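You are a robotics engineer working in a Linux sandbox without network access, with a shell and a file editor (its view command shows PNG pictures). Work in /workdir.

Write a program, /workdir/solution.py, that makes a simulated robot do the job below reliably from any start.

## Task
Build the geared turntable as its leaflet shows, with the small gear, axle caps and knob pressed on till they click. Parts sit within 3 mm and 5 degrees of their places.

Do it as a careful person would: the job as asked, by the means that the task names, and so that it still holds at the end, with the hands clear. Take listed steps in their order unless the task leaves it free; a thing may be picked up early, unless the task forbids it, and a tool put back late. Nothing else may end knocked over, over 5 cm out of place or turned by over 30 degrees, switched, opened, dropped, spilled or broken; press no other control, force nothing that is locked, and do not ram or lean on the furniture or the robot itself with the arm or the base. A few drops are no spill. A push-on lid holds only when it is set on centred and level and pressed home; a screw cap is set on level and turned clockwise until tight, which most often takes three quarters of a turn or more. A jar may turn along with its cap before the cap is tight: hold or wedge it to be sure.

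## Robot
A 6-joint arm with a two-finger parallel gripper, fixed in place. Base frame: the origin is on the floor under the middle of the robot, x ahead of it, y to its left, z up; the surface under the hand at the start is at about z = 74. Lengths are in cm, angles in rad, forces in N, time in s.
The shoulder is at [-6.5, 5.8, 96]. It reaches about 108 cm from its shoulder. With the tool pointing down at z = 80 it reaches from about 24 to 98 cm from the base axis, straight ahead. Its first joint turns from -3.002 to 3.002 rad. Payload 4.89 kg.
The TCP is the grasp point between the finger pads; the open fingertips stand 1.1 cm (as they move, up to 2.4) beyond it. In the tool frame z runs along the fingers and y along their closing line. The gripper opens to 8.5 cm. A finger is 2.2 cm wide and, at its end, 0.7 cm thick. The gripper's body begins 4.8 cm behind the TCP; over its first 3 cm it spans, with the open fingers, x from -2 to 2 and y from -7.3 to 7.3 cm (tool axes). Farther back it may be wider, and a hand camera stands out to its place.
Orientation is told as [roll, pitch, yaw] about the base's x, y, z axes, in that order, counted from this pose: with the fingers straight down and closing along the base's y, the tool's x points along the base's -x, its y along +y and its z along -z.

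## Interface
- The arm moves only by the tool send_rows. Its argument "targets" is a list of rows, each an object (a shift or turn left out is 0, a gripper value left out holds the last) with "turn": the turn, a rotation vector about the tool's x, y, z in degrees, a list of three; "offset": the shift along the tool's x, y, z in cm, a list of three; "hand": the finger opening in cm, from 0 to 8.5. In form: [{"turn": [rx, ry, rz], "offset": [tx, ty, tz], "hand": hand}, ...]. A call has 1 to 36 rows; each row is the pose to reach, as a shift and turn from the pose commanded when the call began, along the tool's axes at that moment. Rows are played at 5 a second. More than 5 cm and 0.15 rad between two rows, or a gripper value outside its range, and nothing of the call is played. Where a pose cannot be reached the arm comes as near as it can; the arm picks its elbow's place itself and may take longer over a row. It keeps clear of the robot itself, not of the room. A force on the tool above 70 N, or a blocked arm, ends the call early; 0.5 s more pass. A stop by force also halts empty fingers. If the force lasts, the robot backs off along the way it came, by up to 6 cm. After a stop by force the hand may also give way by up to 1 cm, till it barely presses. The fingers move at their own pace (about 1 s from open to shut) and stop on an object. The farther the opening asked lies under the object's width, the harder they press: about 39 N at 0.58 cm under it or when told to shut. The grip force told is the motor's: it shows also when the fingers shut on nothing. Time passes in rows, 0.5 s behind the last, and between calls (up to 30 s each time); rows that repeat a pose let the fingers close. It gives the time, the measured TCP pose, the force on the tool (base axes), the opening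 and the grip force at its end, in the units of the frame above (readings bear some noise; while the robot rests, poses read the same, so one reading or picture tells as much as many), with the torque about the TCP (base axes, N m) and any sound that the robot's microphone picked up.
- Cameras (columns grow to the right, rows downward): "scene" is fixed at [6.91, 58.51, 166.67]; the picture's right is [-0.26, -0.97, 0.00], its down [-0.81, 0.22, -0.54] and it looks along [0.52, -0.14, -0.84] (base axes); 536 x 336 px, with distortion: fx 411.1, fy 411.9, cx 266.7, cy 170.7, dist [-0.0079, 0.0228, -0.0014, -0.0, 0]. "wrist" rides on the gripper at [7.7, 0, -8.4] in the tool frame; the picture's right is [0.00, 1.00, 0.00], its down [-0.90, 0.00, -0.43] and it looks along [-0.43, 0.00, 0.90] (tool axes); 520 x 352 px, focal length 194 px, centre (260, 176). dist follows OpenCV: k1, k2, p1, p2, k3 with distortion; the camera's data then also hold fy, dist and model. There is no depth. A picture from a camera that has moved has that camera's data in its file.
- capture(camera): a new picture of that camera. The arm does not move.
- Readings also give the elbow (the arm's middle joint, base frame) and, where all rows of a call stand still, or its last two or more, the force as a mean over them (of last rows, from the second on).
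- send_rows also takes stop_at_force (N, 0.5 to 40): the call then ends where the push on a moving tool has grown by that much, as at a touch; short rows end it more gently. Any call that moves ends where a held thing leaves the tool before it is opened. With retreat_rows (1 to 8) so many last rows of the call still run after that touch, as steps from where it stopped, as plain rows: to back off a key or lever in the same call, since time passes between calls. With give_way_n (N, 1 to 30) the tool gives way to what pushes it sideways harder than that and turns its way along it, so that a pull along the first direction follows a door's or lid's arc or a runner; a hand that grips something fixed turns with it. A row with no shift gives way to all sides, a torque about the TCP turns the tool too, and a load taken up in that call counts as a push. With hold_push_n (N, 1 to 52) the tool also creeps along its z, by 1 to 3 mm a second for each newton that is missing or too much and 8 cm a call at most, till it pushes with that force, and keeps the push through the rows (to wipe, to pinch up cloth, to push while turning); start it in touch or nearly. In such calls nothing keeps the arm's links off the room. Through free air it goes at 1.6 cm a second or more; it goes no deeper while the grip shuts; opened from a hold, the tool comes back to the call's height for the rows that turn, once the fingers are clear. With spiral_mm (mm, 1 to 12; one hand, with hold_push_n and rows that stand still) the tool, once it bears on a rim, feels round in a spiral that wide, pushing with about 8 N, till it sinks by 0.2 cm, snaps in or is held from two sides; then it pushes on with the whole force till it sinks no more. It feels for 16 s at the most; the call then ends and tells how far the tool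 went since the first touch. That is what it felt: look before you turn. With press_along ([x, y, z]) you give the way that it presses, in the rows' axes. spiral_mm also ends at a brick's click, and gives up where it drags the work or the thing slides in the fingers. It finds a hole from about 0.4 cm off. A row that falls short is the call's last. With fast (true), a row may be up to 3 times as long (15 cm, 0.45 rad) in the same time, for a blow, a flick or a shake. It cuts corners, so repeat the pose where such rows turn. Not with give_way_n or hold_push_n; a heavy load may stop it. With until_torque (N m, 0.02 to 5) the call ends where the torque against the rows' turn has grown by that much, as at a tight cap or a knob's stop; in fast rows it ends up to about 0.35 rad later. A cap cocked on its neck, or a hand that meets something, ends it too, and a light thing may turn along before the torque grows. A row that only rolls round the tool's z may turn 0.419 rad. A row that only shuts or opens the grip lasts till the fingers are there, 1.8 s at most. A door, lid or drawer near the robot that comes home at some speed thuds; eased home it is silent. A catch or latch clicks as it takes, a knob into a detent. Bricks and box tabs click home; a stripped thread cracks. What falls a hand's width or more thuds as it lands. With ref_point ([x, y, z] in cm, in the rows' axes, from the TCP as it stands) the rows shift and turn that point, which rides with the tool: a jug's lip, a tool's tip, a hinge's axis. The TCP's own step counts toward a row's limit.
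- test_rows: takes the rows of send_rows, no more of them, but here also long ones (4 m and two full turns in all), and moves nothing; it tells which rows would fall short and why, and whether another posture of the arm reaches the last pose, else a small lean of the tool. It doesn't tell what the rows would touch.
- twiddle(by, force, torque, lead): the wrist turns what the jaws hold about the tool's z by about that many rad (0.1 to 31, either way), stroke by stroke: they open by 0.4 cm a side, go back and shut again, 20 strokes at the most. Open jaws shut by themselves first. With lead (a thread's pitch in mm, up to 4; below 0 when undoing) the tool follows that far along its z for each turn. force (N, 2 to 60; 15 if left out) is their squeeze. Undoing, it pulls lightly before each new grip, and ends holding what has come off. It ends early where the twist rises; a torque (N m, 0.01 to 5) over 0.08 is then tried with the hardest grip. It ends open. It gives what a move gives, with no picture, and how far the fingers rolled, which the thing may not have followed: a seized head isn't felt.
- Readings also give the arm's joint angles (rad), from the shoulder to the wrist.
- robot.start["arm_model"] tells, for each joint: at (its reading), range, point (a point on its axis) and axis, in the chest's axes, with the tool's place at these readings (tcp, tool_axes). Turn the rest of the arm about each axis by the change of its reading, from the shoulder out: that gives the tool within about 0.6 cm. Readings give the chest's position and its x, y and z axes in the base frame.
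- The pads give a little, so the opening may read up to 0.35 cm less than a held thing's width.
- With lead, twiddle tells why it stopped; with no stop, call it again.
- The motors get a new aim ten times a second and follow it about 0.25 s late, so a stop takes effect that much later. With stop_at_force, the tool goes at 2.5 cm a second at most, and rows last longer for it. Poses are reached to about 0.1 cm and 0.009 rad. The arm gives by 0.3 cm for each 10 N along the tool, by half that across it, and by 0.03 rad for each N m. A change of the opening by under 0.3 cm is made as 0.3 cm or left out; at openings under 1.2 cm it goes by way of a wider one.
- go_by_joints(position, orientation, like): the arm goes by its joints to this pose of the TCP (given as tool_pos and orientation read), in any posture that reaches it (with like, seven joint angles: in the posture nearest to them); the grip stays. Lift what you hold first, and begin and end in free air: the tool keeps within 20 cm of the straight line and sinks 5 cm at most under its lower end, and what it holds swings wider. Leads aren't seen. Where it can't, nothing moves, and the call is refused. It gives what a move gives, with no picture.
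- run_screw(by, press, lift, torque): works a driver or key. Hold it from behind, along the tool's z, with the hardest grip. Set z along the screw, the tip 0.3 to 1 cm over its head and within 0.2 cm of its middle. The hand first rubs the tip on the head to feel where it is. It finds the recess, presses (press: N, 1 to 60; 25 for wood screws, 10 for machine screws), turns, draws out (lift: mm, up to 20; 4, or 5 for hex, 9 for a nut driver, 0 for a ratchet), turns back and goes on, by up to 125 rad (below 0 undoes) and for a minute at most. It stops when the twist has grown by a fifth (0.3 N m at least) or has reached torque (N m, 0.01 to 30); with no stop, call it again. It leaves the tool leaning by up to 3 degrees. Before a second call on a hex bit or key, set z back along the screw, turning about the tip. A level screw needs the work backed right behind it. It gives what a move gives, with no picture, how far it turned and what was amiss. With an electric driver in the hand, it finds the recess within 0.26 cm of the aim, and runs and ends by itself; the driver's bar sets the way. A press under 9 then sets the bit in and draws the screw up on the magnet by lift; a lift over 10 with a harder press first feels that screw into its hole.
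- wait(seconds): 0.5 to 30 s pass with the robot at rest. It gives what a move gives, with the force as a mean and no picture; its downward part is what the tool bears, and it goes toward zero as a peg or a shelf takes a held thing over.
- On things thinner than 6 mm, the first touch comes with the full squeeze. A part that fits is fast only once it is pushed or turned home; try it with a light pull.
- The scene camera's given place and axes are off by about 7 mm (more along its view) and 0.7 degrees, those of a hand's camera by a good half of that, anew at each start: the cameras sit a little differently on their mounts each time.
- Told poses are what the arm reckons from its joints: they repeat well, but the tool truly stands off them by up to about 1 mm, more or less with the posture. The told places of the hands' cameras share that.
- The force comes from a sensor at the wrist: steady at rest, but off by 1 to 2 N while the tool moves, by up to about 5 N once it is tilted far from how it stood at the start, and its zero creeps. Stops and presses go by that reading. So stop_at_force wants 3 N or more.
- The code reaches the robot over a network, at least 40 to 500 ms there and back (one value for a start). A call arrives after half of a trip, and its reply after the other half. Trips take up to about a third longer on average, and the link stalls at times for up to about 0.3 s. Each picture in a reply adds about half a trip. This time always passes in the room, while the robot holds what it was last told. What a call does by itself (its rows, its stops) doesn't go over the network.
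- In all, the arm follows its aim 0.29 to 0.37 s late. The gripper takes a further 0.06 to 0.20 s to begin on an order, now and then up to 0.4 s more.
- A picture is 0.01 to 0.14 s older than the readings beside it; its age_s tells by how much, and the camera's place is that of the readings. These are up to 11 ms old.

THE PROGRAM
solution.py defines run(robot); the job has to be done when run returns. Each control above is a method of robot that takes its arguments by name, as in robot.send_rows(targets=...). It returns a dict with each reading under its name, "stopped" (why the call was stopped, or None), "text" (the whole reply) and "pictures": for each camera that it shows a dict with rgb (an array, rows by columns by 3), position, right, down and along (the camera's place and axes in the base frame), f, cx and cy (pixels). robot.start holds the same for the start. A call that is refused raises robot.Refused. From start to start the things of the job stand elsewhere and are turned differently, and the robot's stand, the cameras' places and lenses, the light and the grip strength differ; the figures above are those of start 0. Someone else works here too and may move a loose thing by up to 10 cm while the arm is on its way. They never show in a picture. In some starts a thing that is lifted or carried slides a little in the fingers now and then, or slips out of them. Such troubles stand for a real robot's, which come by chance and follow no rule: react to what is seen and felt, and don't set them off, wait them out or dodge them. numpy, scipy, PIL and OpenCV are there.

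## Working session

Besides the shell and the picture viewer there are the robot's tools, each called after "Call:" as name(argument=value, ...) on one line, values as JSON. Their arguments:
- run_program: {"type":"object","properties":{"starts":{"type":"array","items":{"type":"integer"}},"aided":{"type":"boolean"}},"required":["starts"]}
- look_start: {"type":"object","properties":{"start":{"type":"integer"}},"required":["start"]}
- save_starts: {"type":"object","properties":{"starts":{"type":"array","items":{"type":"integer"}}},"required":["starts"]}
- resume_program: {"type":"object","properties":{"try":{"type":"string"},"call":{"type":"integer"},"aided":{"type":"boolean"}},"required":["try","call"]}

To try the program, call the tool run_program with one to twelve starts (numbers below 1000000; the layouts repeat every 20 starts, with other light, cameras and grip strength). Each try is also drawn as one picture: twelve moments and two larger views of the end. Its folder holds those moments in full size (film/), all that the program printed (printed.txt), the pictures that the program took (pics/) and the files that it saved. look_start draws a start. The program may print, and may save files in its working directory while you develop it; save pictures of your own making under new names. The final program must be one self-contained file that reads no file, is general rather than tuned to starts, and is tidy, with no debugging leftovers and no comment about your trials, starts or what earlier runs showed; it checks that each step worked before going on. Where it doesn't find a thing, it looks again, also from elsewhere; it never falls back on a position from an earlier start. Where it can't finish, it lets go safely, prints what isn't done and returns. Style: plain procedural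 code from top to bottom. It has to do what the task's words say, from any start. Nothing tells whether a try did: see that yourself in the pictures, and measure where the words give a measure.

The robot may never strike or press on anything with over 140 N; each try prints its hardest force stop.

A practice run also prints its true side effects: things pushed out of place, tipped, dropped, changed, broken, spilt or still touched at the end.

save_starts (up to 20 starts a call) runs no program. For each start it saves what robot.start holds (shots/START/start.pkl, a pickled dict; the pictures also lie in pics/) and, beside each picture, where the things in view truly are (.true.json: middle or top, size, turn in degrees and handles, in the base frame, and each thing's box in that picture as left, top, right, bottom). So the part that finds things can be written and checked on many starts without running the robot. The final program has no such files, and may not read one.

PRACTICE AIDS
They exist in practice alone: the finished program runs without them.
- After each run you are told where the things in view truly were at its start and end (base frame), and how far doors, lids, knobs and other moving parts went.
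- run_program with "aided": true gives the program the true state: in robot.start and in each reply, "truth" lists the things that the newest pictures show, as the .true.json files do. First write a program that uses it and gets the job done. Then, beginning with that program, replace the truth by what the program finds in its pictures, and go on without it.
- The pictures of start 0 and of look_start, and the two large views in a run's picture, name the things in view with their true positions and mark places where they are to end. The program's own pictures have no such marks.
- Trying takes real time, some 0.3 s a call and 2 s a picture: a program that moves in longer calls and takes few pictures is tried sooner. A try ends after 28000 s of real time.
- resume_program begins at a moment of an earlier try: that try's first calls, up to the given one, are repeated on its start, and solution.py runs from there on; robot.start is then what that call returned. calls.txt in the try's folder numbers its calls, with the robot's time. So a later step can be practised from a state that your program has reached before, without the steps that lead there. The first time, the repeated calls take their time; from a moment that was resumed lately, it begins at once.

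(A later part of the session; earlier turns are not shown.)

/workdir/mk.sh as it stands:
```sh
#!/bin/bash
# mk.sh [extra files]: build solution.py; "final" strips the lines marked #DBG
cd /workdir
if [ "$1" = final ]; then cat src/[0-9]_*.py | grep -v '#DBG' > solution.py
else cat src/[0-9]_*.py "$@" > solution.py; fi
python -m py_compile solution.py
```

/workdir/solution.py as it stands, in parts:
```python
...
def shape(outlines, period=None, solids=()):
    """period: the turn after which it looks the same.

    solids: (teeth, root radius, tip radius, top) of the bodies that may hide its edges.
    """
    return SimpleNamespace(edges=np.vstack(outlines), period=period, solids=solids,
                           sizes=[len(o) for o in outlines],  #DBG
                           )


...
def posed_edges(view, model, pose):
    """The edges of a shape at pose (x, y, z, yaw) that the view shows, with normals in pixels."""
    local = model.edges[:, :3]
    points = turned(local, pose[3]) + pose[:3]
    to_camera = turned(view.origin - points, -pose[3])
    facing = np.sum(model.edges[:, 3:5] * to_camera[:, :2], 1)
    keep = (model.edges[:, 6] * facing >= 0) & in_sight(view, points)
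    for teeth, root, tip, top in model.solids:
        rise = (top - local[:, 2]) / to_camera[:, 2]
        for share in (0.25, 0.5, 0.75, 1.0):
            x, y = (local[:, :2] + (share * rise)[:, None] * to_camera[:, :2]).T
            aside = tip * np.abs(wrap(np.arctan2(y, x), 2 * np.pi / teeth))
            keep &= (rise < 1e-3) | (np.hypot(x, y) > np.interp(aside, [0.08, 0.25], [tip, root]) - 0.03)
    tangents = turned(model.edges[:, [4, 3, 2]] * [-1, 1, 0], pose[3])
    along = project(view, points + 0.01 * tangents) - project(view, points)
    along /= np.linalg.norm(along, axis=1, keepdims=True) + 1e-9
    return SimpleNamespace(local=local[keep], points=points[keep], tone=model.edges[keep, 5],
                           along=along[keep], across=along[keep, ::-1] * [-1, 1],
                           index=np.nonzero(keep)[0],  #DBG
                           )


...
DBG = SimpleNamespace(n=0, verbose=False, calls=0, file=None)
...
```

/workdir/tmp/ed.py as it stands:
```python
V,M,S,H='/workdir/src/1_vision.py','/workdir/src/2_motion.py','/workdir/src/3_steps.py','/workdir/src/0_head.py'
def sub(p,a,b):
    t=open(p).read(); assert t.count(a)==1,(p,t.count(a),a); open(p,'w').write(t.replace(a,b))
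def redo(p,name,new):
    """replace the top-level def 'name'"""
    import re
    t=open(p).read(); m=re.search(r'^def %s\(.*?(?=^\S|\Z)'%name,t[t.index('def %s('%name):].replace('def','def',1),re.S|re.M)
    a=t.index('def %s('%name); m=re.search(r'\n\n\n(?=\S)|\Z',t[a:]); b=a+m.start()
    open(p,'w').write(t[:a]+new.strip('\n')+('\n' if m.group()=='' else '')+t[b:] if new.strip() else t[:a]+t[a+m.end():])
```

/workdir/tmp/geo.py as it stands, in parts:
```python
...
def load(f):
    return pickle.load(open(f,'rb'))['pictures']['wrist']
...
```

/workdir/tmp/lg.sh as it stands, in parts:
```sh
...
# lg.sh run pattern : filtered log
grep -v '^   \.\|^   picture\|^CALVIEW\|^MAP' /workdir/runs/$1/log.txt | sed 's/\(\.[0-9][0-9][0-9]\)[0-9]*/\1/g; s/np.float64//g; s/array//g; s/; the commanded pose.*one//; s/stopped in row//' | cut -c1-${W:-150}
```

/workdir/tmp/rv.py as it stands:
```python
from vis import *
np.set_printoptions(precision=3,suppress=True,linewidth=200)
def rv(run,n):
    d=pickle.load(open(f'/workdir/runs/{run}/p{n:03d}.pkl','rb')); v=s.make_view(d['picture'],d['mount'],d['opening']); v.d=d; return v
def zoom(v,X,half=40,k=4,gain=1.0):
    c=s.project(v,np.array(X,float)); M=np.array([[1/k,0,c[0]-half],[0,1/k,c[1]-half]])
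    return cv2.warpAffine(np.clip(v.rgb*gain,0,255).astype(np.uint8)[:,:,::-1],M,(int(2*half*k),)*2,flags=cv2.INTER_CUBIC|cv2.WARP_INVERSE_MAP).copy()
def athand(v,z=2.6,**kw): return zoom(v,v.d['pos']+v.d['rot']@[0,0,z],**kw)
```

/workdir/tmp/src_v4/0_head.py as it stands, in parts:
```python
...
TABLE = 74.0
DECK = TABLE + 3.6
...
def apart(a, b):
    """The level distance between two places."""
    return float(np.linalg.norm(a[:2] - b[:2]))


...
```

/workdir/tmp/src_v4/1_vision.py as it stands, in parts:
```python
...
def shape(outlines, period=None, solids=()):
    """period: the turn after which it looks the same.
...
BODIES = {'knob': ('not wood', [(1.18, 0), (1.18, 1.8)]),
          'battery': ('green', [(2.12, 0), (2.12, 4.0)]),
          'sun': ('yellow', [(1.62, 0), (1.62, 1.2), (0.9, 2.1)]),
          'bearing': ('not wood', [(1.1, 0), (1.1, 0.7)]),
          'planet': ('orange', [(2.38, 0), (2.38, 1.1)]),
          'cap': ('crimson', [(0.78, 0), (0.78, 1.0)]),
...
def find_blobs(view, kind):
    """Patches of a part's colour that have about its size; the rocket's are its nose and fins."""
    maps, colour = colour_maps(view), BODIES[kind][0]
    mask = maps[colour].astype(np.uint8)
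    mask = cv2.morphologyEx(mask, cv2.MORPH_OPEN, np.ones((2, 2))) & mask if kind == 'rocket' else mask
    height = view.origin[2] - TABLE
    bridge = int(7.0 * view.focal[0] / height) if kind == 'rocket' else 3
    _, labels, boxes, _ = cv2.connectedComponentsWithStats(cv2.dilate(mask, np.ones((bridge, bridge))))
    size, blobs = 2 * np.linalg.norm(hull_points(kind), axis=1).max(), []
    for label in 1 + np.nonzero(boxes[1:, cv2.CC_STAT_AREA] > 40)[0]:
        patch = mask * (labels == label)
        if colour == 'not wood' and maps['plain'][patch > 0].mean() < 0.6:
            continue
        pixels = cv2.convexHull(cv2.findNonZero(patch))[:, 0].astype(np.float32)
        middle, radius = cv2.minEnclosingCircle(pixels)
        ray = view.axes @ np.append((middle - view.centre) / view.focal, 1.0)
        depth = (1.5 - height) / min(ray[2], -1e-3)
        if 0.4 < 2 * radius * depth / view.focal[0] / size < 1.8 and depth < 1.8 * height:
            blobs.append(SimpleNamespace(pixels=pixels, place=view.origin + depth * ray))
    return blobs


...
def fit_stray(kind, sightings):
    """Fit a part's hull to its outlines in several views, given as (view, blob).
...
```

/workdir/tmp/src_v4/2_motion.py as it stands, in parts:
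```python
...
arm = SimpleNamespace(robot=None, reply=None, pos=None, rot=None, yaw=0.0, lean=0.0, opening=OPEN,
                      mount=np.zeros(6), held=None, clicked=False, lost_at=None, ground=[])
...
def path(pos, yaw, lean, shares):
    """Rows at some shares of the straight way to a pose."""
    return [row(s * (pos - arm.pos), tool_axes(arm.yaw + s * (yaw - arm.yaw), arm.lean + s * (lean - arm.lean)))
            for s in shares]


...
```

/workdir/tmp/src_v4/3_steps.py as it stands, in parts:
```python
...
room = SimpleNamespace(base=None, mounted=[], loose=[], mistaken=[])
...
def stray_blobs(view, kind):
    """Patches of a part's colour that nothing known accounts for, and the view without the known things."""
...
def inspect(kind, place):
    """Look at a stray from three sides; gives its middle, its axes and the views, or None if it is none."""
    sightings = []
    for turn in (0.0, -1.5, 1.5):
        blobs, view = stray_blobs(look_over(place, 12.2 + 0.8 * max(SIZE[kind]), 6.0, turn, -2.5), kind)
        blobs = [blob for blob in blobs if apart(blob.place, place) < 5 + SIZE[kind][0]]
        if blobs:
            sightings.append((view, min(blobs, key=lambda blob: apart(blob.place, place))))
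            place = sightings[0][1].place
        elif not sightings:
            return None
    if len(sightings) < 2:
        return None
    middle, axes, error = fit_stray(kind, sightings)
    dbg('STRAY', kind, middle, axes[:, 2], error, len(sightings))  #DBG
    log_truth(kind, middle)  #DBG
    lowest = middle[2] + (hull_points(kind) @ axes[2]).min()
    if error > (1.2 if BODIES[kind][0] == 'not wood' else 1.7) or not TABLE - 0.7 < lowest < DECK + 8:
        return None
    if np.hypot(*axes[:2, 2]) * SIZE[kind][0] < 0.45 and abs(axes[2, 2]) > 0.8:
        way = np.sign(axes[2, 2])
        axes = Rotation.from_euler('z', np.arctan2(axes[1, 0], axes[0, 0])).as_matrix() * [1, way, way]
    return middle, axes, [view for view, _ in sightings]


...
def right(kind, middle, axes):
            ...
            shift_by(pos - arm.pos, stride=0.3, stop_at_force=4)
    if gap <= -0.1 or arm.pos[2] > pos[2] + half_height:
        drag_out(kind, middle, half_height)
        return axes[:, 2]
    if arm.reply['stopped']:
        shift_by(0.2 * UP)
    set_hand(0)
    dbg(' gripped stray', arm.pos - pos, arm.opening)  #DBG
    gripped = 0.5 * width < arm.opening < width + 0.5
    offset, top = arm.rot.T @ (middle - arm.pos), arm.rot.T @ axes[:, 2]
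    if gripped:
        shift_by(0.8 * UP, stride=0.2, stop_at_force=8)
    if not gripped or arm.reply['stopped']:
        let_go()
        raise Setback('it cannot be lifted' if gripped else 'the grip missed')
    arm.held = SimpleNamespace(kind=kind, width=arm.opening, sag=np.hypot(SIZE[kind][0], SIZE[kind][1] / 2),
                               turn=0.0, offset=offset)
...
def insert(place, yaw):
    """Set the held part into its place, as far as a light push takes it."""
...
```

```bash
cd /workdir && cat > tmp/e1.py <<'E'
from ed import *
sub(V,'''    mask = maps[colour].astype(np.uint8)
    mask = cv2.morphologyEx(mask, cv2.MORPH_OPEN, np.ones((2, 2))) & mask if kind == 'rocket' else mask
''','''    mask = maps[colour].astype(np.uint8)
    if kind in ('cap', 'rocket'):
        speck = 3 if kind == 'cap' else 2
        mask &= cv2.morphologyEx(mask, cv2.MORPH_OPEN, np.ones((speck, speck)))
''')
sub(V,"if kind == 'rocket' else 3\n","if kind == 'rocket' else 1 if kind == 'cap' else 3\n")
sub(S,"0.5 * width < arm.opening < width + 0.5","0.5 * width < arm.opening < width + (1.0 if kind == 'ring' else 0.5)")
E
cd tmp && python e1.py && cd .. && ./mk.sh tmp/dbg.py && cd tmp && cat > t_cap2.py <<'E'
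from rv import *
import re,glob,sys
from multiprocessing import Pool
# all cap inspections of earlier runs, refitted with the present blob finder
cases=[]
for log in sorted(glob.glob('/workdir/runs/0[12][0-9]_*/log.txt')):
    run=log.split('/')[-2]; pics=[]
    L=open(log).read().split('\n')
    k=0
    for i,l in enumerate(L):
        m=re.match(r'   picture (\d+)',l)
        if m: pics.append(int(m.group(1)))
        if l.startswith('STRAY cap'):
            k+=1
            if k>12: break
            cases.append((run,pics[-3:],l))
def one(c):
    run,ns,l=c
    vs=[rv(run,n) for n in ns]
    place=np.array([float(x) for x in re.search(r'\[(.*?)\]',l).group(1).split()])
    T=[t for v in vs for t in (v.d['truth'] or []) if t['name']=='axle cap' and np.linalg.norm(np.array(t['centre'][:2])-place[:2])<3.5]
    S=[]
    for v in vs:
        s.room.base=v.d['base']; s.room.mounted=v.d['mounted']; s.room.loose=[]; s.arm.ground=[(-100,-100),(200,-100),(200,200),(-100,200)]
        b,w=s.stray_blobs(v,'cap'); b=[x for x in b if s.apart(x.place,place)<5.8]
        if b: S.append((w,min(b,key=lambda x:s.apart(x.place,place))))
    old=float(l.split(']')[-1].split()[0])
    if len(S)<2: return f'{run} {ns[0]} none (old e {old:.2f}) truth {[ (t["tilt"],t["centre"][2]) for t in T[:1]]}'
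    m,a,e=s.fit_stray('cap',S)
    t=min(T,key=lambda t:np.linalg.norm(t['centre']-m)) if T else None
    return f'{run} {ns[0]} e {e:.2f} (old {old:.2f}) tilt {np.degrees(np.arccos(np.clip(a[2,2],-1,1))):.0f} '+(f'true {t["tilt"]} z {t["centre"][2]} d {(m-t["centre"]).round(2)}' if t else 'NO TRUTH')
with Pool(2) as p:
    for r in p.map(one,cases): print(r)
E
OMP_NUM_THREADS=1 timeout 550 python t_cap2.py | cut -c1-130
```

```text
017_start8 12 e 0.33 (old 0.51) tilt 0 true 0 z 74.5 d [-0.09  0.03  0.  ]
017_start8 15 e 0.42 (old 0.66) tilt 90 true 86 z 74.8 d [-0.08 -0.   -0.02]
017_start8 18 e 0.36 (old 0.63) tilt 0 true 180 z 74.5 d [-0.1  -0.02  0.  ]
018_start16 98 e 0.35 (old 0.48) tilt 0 true 0 z 78.1 d [ 0.05 -0.05  0.  ]
018_start16 101 e 0.33 (old 0.38) tilt 0 true 0 z 74.5 d [0.01 0.01 0.  ]
018_start18 103 e 0.38 (old 1.08) tilt 90 true 86 z 78.4 d [ 0.1  -0.11 -0.02]
018_start18 107 e 0.52 (old 0.73) tilt 90 true 86 z 78.4 d [ 0.11 -0.06 -0.02]
018_start18 112 e 0.47 (old 1.02) tilt 90 true 86 z 78.4 d [ 0.08 -0.02 -0.02]
018_start18 149 e 0.54 (old 1.10) tilt 90 true 90 z 78.4 d [ 0.09 -0.07 -0.02]
018_start18 163 e 0.47 (old 0.95) tilt 90 true 90 z 78.4 d [ 0.1  -0.07 -0.02]
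018_start18 174 e 0.58 (old 0.86) tilt 90 true 90 z 78.4 d [ 0.04  0.01 -0.02]
018_start18 185 e 0.53 (old 0.83) tilt 90 true 90 z 78.4 d [ 0.07 -0.01 -0.02]
018_start18 196 e 0.54 (old 0.86) tilt 90 true 86 z 78.4 d [ 0.01 -0.09 -0.02]
019_start14 108 e 0.55 (old 1.08) tilt 90 true 86 z 78.4 d [-0.01 -0.04 -0.02]
019_start14 111 e 0.40 (old 0.28) tilt 0 true 0 z 78.1 d [ 0.   -0.04  0.  ]
019_start14 114 e 0.37 (old 0.60) tilt 180 true 0 z 74.5 d [ 0.02 -0.04  0.  ]
019_start14 127 e 2.61 (old 2.01) tilt 0 NO TRUTH
019_start17 122 e 0.71 (old 0.82) tilt 0 true 0 z 78.1 d [ 0.01 -0.06  0.  ]
019_start17 125 e 0.42 (old 0.57) tilt 0 true 0 z 74.5 d [-0.   -0.05  0.  ]
019_start18 114 e 0.52 (old 0.57) tilt 90 true 89 z 78.4 d [ 0.01 -0.07 -0.02]
019_start18 117 e 0.55 (old 0.67) tilt 90 true 86 z 78.4 d [ 0.04 -0.04 -0.02]
019_start18 120 e 0.46 (old 0.37) tilt 180 true 0 z 74.5 d [-0.03 -0.02  0.  ]
019_start18 132 e 0.50 (old 0.52) tilt 0 true 180 z 74.5 d [ 0.02 -0.01  0.  ]
019_start18 137 e 0.53 (old 0.40) tilt 180 true 180 z 74.5 d [ 0.04 -0.07  0.  ]
019_start18 142 e 0.39 (old 0.57) tilt 0 NO TRUTH
019_start18 147 e 0.42 (old 0.53) tilt 180 true 180 z 74.5 d [0.08 0.01 0.  ]
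019_start18 152 e 0.45 (old 0.49) tilt 180 NO TRUTH
019_start18 157 e 0.46 (old 0.48) tilt 180 true 180 z 74.5 d [ 0.09 -0.01  0.  ]
019_start18 162 e 0.30 (old 0.49) tilt 0 NO TRUTH
019_start18 167 e 0.42 (old 0.58) tilt 180 true 180 z 74.5 d [ 0.06 -0.04  0.  ]
019_start18 172 e 0.45 (old 0.48) tilt 0 NO TRUTH
019_start19 343 e 0.55 (old 0.71) tilt 0 true 0 z 78.1 d [-0.06 -0.08  0.  ]
019_start19 346 e 0.45 (old 0.51) tilt 0 true 0 z 74.5 d [-0.08 -0.03  0.  ]
019_start4 149 e 0.38 (old 0.55) tilt 180 true 180 z 74.5 d [-0.02 -0.01  0.  ]
019_start4 152 e 0.35 (old 0.82) tilt 90 true 86 z 74.8 d [ 0.04  0.   -0.02]
019_start4 155 e 0.35 (old 0.54) tilt 180 true 0 z 74.5 d [-0.02  0.06  0.  ]
019_start4 178 e 0.43 (old 0.80) tilt 90 true 86 z 74.8 d [-0.1   0.02 -0.02]
019_start4 185 e 0.42 (old 0.74) tilt 90 true 86 z 74.8 d [-0.12 -0.04 -0.02]
019_start4 188 e 0.35 (old 0.51) tilt 180 true 180 z 74.5 d [-0.05 -0.01  0.  ]
019_start4 193 e 0.38 (old 0.60) tilt 0 true 180 z 74.5 d [-0.03  0.09  0.  ]
019_start4 196 e 0.50 (old 0.92) tilt 90 true 90 z 74.8 d [ 0.05  0.06 -0.02]
019_start4 199 e 0.35 (old 0.54) tilt 0 true 0 z 74.5 d [0.02 0.03 0.  ]
020_start0 128 e 0.46 (old 1.00) tilt 90 true 86 z 74.8 d [-0.05  0.02 -0.02]
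020_start0 131 e 0.42 (old 1.01) tilt 0 NO TRUTH
020_start0 134 e 0.52 (old 0.73) tilt 90 true 90 z 74.8 d [ 0.01  0.09 -0.02]
020_start0 137 e 0.43 (old 1.20) tilt 0 true 0 z 74.5 d [-0.01  0.01  0.  ]
020_start15 138 e 1.17 (old 1.68) tilt 0 true 85 z 79.6 d [-0.05 -0.06  0.01]
020_start15 141 e 0.86 (old 2.34) tilt 0 true 85 z 79.6 d [-0.   -0.02 -0.07]
020_start15 144 e 0.75 (old 1.73) tilt 180 NO TRUTH
020_start15 153 e 0.96 (old 2.06) tilt 90 true 85 z 79.6 d [-0.02 -0.09  0.04]
020_start15 156 e 0.77 (old 1.53) tilt 90 true 85 z 79.6 d [ 0.01 -0.07  0.02]
020_start15 159 e 0.55 (old 0.85) tilt 90 true 180 z 74.5 d [-0.02  0.04  0.28]
020_start15 162 e 0.42 (old 0.90) tilt 90 true 86 z 74.8 d [ 0.06  0.03 -0.02]
020_start15 165 e 0.52 (old 0.86) tilt 0 true 0 z 74.5 d [0.01 0.03 0.  ]
020_start7 107 e 0.62 (old 0.93) tilt 0 true 0 z 78.1 d [0.07 0.03 0.  ]
020_start7 110 e 0.40 (old 1.10) tilt 0 true 0 z 74.5 d [ 0.04 -0.05  0.  ]
020_start7 121 e 0.50 (old 0.82) tilt 90 true 86 z 74.8 d [-0.03 -0.05 -0.02]
020_start7 124 e 0.35 (old 0.91) tilt 0 NO TRUTH
020_start7 127 e 0.43 (old 0.79) tilt 180 true 0 z 74.5 d [-0.03 -0.08  0.  ]
020_start9 89 e 0.36 (old 0.73) tilt 180 NO TRUTH
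020_start9 98 none (old e 2.39) truth []
020_start9 104 none (old e 2.39) truth [(0, 79.4)]
020_start9 120 none (old e 1.73) truth []
020_start9 126 none (old e 2.20) truth [(0, 79.4)]
020_start9 135 e 0.34 (old 0.60) tilt 180 true 180 z 74.5 d [-0.07  0.09  0.  ]
020_start9 138 e 0.39 (old 0.61) tilt 90 true 86 z 74.8 d [ 0.02  0.11 -0.02]
020_start9 151 e 0.45 (old 0.59) tilt 90 true 86 z 74.8 d [ 0.    0.06 -0.02]
020_start9 159 e 0.54 (old 0.67) tilt 90 true 86 z 74.8 d [-0.02  0.11 -0.02]
020_start9 172 e 0.53 (old 0.58) tilt 90 true 86 z 74.8 d [ 0.05  0.08 -0.02]
020_start9 185 e 0.42 (old 0.66) tilt 90 true 86 z 74.8 d [-0.04  0.06 -0.02]
020_start9 188 e 0.39 (old 0.72) tilt 0 true 0 z 74.5 d [-0.05  0.03  0.  ]
022_start31 135 none (old e 2.27) truth [(0, 79.4)]
022_start31 138 none (old e 1.51) truth [(0, 79.4)]
022_start31 141 none (old e 2.31) truth [(0, 79.4)]
022_start31 144 none (old e 2.36) truth []
022_start31 148 e 0.38 (old 0.30) tilt 0 true 180 z 74.5 d [ 0.03 -0.    0.  ]
022_start31 151 e 0.44 (old 0.31) tilt 90 true 86 z 74.8 d [-0.03 -0.02 -0.02]
022_start31 154 e 0.35 (old 0.29) tilt 180 true 0 z 74.5 d [-0.01 -0.04  0.  ]
022_start31 167 none (old e 2.23) truth []
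022_start31 170 none (old e 2.03) truth [(0, 79.4)]
022_start32 87 e 0.97 (old 0.90) tilt 90 true 89 z 74.8 d [-0.02 -0.01 -0.02]
022_start32 90 e 0.85 (old 0.76) tilt 0 NO TRUTH
022_start32 93 e 0.35 (old 0.37) tilt 90 true 90 z 74.8 d [ 0.04  0.02 -0.02]
022_start32 96 e 0.34 (old 0.34) tilt 0 true 0 z 74.5 d [-0.02  0.07  0.  ]
022_start32 109 e 0.72 (old 2.20) tilt 180 NO TRUTH
022_start32 112 e 0.71 (old 2.36) tilt 180 NO TRUTH
022_start32 115 e 0.38 (old 0.32) tilt 90 true 86 z 74.8 d [-0.02 -0.01 -0.02]
022_start32 118 e 0.34 (old 0.35) tilt 0 true 0 z 74.5 d [-0.08  0.    0.  ]
022_start33 95 e 0.76 (old 2.32) tilt 180 true 0 z 78.1 d [ 0.06 -0.1   0.  ]
022_start33 98 e 0.69 (old 2.20) tilt 0 NO TRUTH
022_start33 101 e 0.53 (old 2.04) tilt 0 true 0 z 78.1 d [ 0.04 -0.06  0.  ]
022_start33 104 none (old e 2.40) truth []
022_start33 107 none (old e 1.99) truth []
022_start33 128 none (old e 1.99) truth [(0, 79.4)]
022_start33 131 e 0.56 (old 2.02) tilt 0 true 0 z 79.4 d [ 4.    2.03 -1.3 ]
022_start33 134 e 0.72 (old 2.04) tilt 180 NO TRUTH
022_start33 137 e 0.69 (old 2.15) tilt 0 true 0 z 78.1 d [ 0.07 -0.06  0.  ]
022_start33 140 none (old e 1.92) truth [(0, 79.4)]
022_start33 146 e 0.65 (old 2.47) tilt 180 true 0 z 78.1 d [ 0.06 -0.03  0.  ]
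022_start33 149 e 0.56 (old 2.18) tilt 0 NO TRUTH
022_start36 105 e 0.57 (old 1.47) tilt 90 true 90 z 78.4 d [ 0.05 -0.06 -0.02]
022_start36 108 e 0.53 (old 0.50) tilt 0 true 0 z 78.1 d [0.09 0.04 0.  ]
022_start36 111 e 0.40 (old 0.33) tilt 0 true 0 z 74.5 d [-0.03 -0.01  0.  ]
```

```bash
cd /workdir && for f in runs/0{19,20,21,22}_*/log.txt; do grep -A1 '^STRAY' $f | grep -v '^--' | paste - - | grep -v 'STRAY cap' | awk -v f=$(basename $(dirname $f)) '{n=split($0,a,"]"); split(a[3],b," "); if (b[1]>1.1 && b[1]<2.3) print f, $2, substr(b[1],1,4), b[2], substr($0,index($0,"TRUE"),75)}' | sed 's/np.float64//; s/array//'; done | sort -k2,2 -k3,3n | awk '{k=$1" "$2" "($6=="[]"); c[k]++; if (c[k]<=4) print}' | cut -c1-110
```

```text
020_start3 bearing 1.35 2 TRUE []
020_start3 bearing 1.39 2 TRUE []
019_start15 bearing 1.42 2 TRUE []
020_start3 bearing 1.59 2 TRUE []
019_start15 bearing 1.66 2 TRUE []
020_start3 bearing 2.05 2 TRUE []
022_start37 knob 1.10 2 TRUE []
022_start37 knob 1.21 3 TRUE [(([-0.07,  0.06]), -90.0, 86, (-1.67), 75.2)]
022_start30 knob 1.28 3 TRUE []
022_start37 knob 1.32 2 TRUE []
022_start30 knob 1.36 3 TRUE [(([0.01, 0.13]), -93.0, 90, (-1.67), 75.2)]
022_start37 knob 1.42 3 TRUE [(([-0.03,  0.19]), -90.0, 86, (-1.67), 75.2)]
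022_start37 knob 1.51 2 TRUE []
022_start37 knob 1.54 3 TRUE []
019_start19 knob 1.55 3 TRUE [(([-0.08,  0.14]), 17.0, 180, (-0.94), 74.9)]
022_start37 knob 1.55 3 TRUE [(([0.07, 0.1 ]), -85.0, 90, (-1.67), 75.2)]
022_start37 knob 1.65 3 TRUE [(([0.05, 0.05]), -85.0, 90, (-1.67), 75.2)]
020_start15 knob 1.70 2 TRUE []
022_start37 planet 1.10 3 TRUE [(([0.01, 0.02]), -48.0, 18, (-1.56), 78.9)]
019_start19 planet 1.47 3 TRUE []
022_start37 planet 1.73 3 TRUE [(([ 0.22, -0.22]), -51.0, 17, (-1.47), 80.1), (array([
022_start32 ring 1.34 3 TRUE [(([ 0.19, -0.12]), -38.0, 17, (-4.18), 79.2)]
020_start15 rocket 1.26 3 TRUE [(([0.03, 0.  ]), -41.0, 91, (-2.43), 83.7)]
020_start15 rocket 1.39 2 TRUE []
020_start15 rocket 1.41 2 TRUE [(([-2.1 , -1.15]), -43.0, 91, (-0.44), 83.7)]
020_start15 rocket 1.46 2 TRUE [(([-1.36, -1.78]), -54.0, 90, (-0.36), 83.7)]
```

```bash
cd /workdir && cat > tmp/e2.py <<'E'
from ed import *
sub(S,'''    if error > (1.2 if BODIES[kind][0] == 'not wood' else 1.7) or not TABLE - 0.7 < lowest < DECK + 8:
''','''    allowed = 0.5 * len(sightings) + (0.2 if BODIES[kind][0] == 'not wood' else 0.5)
    if error > allowed or not TABLE - 0.7 < lowest < DECK + 8:
''')
E
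cd tmp && python e2.py && cd .. && ./mk.sh tmp/dbg.py && python - <<'E'
import pickle,numpy as np,sys
sys.path.insert(0,'/workdir'); import solution as s
from scipy.spatial.transform import Rotation as R
np.set_printoptions(precision=2,suppress=True,linewidth=200)
for n in range(20):
    st=pickle.load(open(f'shots/{n}/start.pkl','rb')); w=st['pictures']['wrist']; sc=st['pictures']['scene']
    rot=R.from_euler('xyz',st['orientation']).as_matrix()@s.TOOL_DOWN
    j=st['arm_model']
    print(n,np.array(st['tool_pos']),np.array(st['chest position']),rot.T@(np.array(w['position'])-st['tool_pos']),rot.T@w['along'],round(w['f']),w['rgb'].shape[:2],w.get('dist') is not None,np.array(sc['position']))
E
```

```text
0 [ 11.83  44.55 100.69] [ 0.01 -0.   96.  ] [ 7.75 -0.17 -8.46] [-0.43 -0.    0.9 ] 194 (352, 520) False [  6.91  58.51 166.67]
1 [ 36.77  43.43 109.2 ] [-0.01 -0.01 96.02] [ 7.75 -0.11 -8.47] [-0.43 -0.    0.9 ] 194 (352, 520) False [ 51.35   0.81 181.5 ]
2 [ 47.13  31.92 109.87] [-0.01  0.   96.  ] [ 7.72 -0.13 -8.42] [-0.43 -0.    0.9 ] 194 (352, 520) False [ 30.71 -65.62 142.03]
3 [ 48.01  35.85 101.45] [ 0.01 -0.02 96.  ] [ 7.58  0.1  -8.44] [-0.43 -0.    0.9 ] 194 (352, 520) False [ -1.55  54.46 168.91]
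4 [ 18.39  44.87 100.71] [ 0.01  0.   96.  ] [ 7.55 -0.05 -8.44] [-0.43  0.    0.9 ] 194 (352, 520) False [  7.05  86.28 142.08]
5 [ 31.71  38.55 104.04] [ 0.02  0.   96.  ] [ 7.61  0.09 -8.44] [-0.43  0.    0.9 ] 194 (352, 520) False [ 44.11  55.93 170.43]
6 [ 60.32   3.13 104.23] [ 0.01  0.01 96.01] [ 7.84  0.04 -8.43] [-0.43 -0.    0.9 ] 194 (352, 520) False [ -1.7   37.94 160.25]
7 [ 30.8   42.72 100.38] [-0.  0. 96.] [ 7.81 -0.04 -8.45] [-0.43  0.    0.9 ] 194 (352, 520) False [ 55.79 -34.27 138.96]
8 [ 56.06  13.73 107.24] [-0.    0.01 96.  ] [ 7.6   0.17 -8.45] [-0.43 -0.    0.9 ] 194 (352, 520) False [ 90.17 -48.72 144.85]
9 [52.56 19.47 99.66] [ 0.01  0.01 95.98] [ 7.56 -0.07 -8.44] [-0.43  0.    0.9 ] 194 (352, 520) False [ 84.39 -49.31 140.6 ]
10 [ 54.07   4.73 105.07] [ 0.   -0.02 95.99] [ 7.85  0.07 -8.45] [-0.43  0.    0.9 ] 194 (352, 520) False [ 62.14 -52.93 140.34]
11 [ 52.82  34.36 105.35] [-0.01 -0.   96.  ] [ 7.55  0.03 -8.45] [-0.43 -0.    0.9 ] 194 (352, 520) False [100.9  -35.8  138.07]
12 [ 48.31  24.36 100.17] [ 0.    0.01 96.01] [ 7.64 -0.16 -8.45] [-0.43  0.    0.9 ] 194 (352, 520) False [ 96.81 -29.34 159.39]
13 [ 39.59 -28.6  109.63] [ 0.   -0.01 96.  ] [ 7.81 -0.13 -8.43] [-0.43  0.    0.9 ] 194 (352, 520) False [ 33.12  41.27 164.39]
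14 [ 48.77  28.17 103.78] [ 0.01  0.   95.99] [ 7.54  0.01 -8.44] [-0.43 -0.    0.9 ] 194 (352, 520) False [ 54.43 -43.68 141.29]
15 [ 10.49  47.52 103.79] [ 0.01  0.02 96.  ] [ 7.7   0.11 -8.43] [-0.43 -0.    0.9 ] 194 (352, 520) False [ 54.14 -17.45 166.99]
16 [ 54.25  23.14 105.52] [ 0.  0. 96.] [ 7.79 -0.08 -8.45] [-0.43  0.    0.9 ] 194 (352, 520) False [-18.12  29.89 159.36]
17 [ 47.38 -26.72 103.39] [-0.    0.   96.01] [ 7.8   0.12 -8.43] [-0.43 -0.    0.9 ] 194 (352, 520) False [-27.79 -75.47 152.7 ]
18 [ 55.63  -6.76 108.4 ] [ 0.01 -0.01 95.99] [ 7.72  0.11 -8.44] [-0.43  0.    0.9 ] 194 (352, 520) False [  2.33  22.44 169.24]
19 [ 34.8   49.81 102.72] [ 0.01 -0.   96.  ] [ 7.5   0.06 -8.44] [-0.43 -0.    0.9 ] 194 (352, 520) False [ 70.04 -42.44 138.52]
```

```bash
cd /workdir && grep -l Traceback runs/0{16,17,18,19,20,21,22}_*/printed.txt; cat > tmp/e3.py <<'E'
from ed import *
sub(V,'''    return SimpleNamespace(edges=np.vstack(outlines), period=period, solids=solids,
                           sizes=[len(o) for o in outlines],  #DBG
                           )
''','''    return SimpleNamespace(edges=np.vstack(outlines), period=period, solids=solids)
''')
sub(V,'''                           along=along[keep], across=along[keep, ::-1] * [-1, 1],
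                           index=np.nonzero(keep)[0],  #DBG
                           )
''','''                           along=along[keep], across=along[keep, ::-1] * [-1, 1])
''')
E
cd tmp && python e3.py && cd .. && cat > tmp/lint.py <<'E'
import ast,builtins,re,sys
src=open('/workdir/solution.py').read(); tree=ast.parse(src)
loads={n.id for n in ast.walk(tree) if isinstance(n,ast.Name) and isinstance(n.ctx,ast.Load)}
top=set()
for n in tree.body:
    if isinstance(n,(ast.FunctionDef,ast.ClassDef)): top.add(n.name)
    elif isinstance(n,ast.Assign): top|={x.id for t in n.targets for x in ast.walk(t) if isinstance(x,ast.Name)}
    elif isinstance(n,(ast.Import,ast.ImportFrom)): top|={(a.asname or a.name) for a in n.names}
print('unused top',top-loads-{'run'})
for f in tree.body:
    if isinstance(f,ast.FunctionDef):
        st={x.id for x in ast.walk(f) if isinstance(x,ast.Name) and isinstance(x.ctx,ast.Store)}|{x.arg for x in ast.walk(f) if isinstance(x,ast.arg)}|{x.name for x in ast.walk(f) if isinstance(x,(ast.FunctionDef,ast.ExceptHandler)) and x is not f}
        ld={x.id for x in ast.walk(f) if isinstance(x,ast.Name) and isinstance(x.ctx,ast.Load)}
        if st-ld-{'_',None}: print(f.name,'unused',st-ld-{'_',None})
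        if ld-st-top-set(dir(builtins)): print(f.name,'UNDEFINED',ld-st-top-set(dir(builtins)))
        if st&top: print(f.name,'shadows',st&top)
        if not ast.get_docstring(f): print('   no doc:',f.name)
L=src.split('\n'); print('lines',len(L),'>120',sum(len(l)>120 for l in L),'>110',sum(len(l)>110 for l in L),'>100',sum(len(l)>100 for l in L))
E
./mk.sh final && python tmp/lint.py | tr '\n' ';' ; awk 'length>110 {print FILENAME":"FNR": "length}' solution.py | wc -l; grep -n -i "dbg\|log_" solution.py
```

```text
unused top set();   no doc: wrap;   no doc: heading;make_view shadows {'mount'};mount_camera shadows {'mount'};mask_hand shadows {'mount'};   no doc: project;   no doc: in_sight;   no doc: circle;   no doc: polygon;   no doc: square;posed_edges shadows {'rise'};   no doc: plainly_upright;   no doc: base_points;resting_tilts shadows {'rise'};   no doc: tool_axes;   no doc: azimuth;   no doc: cut_short;   no doc: set_hand;gaps_to shadows {'obstacles'};clearance shadows {'obstacles'};   no doc: among;   no doc: mounted_parts;   no doc: held_pose;   no doc: held_outline;calibrate shadows {'mount'};   no doc: tooth_direction;   no doc: height_over_seat;   no doc: feel_round;   no doc: mount;   no doc: get_bearings;   no doc: run;lines 1600 >120 1 >110 20 >100 63;20
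```

```bash
cd /workdir && cp -r src tmp/src_v5 && awk 'length>108 && !/#DBG/ {print FILENAME":"FNR": "$0}' src/*.py
```

```text
src/1_vision.py:270:     inner, outer = (np.log(sample(view.rgb, edges.found + way * edges.across).clip(0) + 10) for way in (-1.5, 1.5))
src/1_vision.py:320:     ('battery',): [('green', 0, 1.9, 2.6, 0.4), ('not wood', 0, 1.5, 2.2, 0.9), ('wood', 3.4, 4.4, 2.0, 0.45)],
src/1_vision.py:421:     """The loose parts that stand on the table in this view; a dark one counts little unless it stands alone."""
src/2_motion.py:59:     return [row(s * (pos - arm.pos), tool_axes(arm.yaw + s * (yaw - arm.yaw), arm.lean + s * (lean - arm.lean)))
src/2_motion.py:64:     """The cheapest of some plans (cost, TCP, yaw, lean, ...) that keeps the arm off the robot's body, or None."""
src/2_motion.py:161:     points += [(radius * x, radius * y, z) for radius, z in ((3.8, -9.0), (4.5, -14.0), (6.0, -19.0), (6.0, -28.0))
src/3_steps.py:34:     deck = [(*on_base((x, y))[:2], 1.1, DECK) for x in np.linspace(-7, 14, 22) for y in np.linspace(-7, 7, 15)]
src/3_steps.py:59:     view = without(view, [base_points(room.base, 0.4)] + [body_points(*part, 0.2) for part in mounted_parts()])
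src/3_steps.py:61:              if off_ground(thing.pose) < (35 if thing.quality > FAIR_FIT else 12) and apart(thing.pose, SWIVEL) < 110]
src/3_steps.py:72:     """Look over the table along an arc around the robot, as far to each side as parts lie; gives the views."""
src/3_steps.py:162:     return np.array([*xy, pose[2] + height + 1.1 * np.sin(lean)]) - tip_length(width) * tool_axes(yaw, lean)[:, 2]
src/3_steps.py:196:         listed = max(things, key=lambda thing: min(thing.quality, 0.6) - 0.001 * apart(thing.pose, room.base))
src/3_steps.py:340:         room.loose.append(SimpleNamespace(kind=kind, pose=np.array([*xy, TABLE, held_pose()[3]]), quality=1.0))
src/3_steps.py:430:                 cost = (4 * askew + 2 * abs(lean - turn - release) + 0.3 * lean + 0.05 * abs(yaw - azimuth(middle))
src/3_steps.py:488:         room.loose = [thing for thing in room.loose if apart(thing.pose, middle) > 1.0 + 0.5 * max(SIZE[kind])]
src/3_steps.py:530:     arrived = any(new.kind == kind and new.quality > CLEAR_FITS[kind] and not among(new, known) for new in room.loose)
src/3_steps.py:546:     """An upright part of a kind on the table: the one that got away, a listed one, or any that a search finds."""
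src/3_steps.py:661:         return outward + np.pi + (SUN_TEETH * (outward - sun) - np.pi) / PLANET_TEETH, 2 * np.pi / PLANET_TEETH
src/3_steps.py:667:             total += quality ** 2 * np.exp(1j * (RING_TEETH * outward - PLANET_TEETH * (outward - planet) + np.pi))
src/3_steps.py:691:     rows = [{'turn': [0, 0, share * swing]} for share in (0.3, 0.6, 0.9, 0.6, 0.3, 0, -0.3, -0.6, -0.9, -0.6, -0.3, 0, 0)]
src/3_steps.py:754:     pose, quality = max((fit_shape(view, kind, place, reach=0.15) for place in places), key=lambda fit: fit[1])
```

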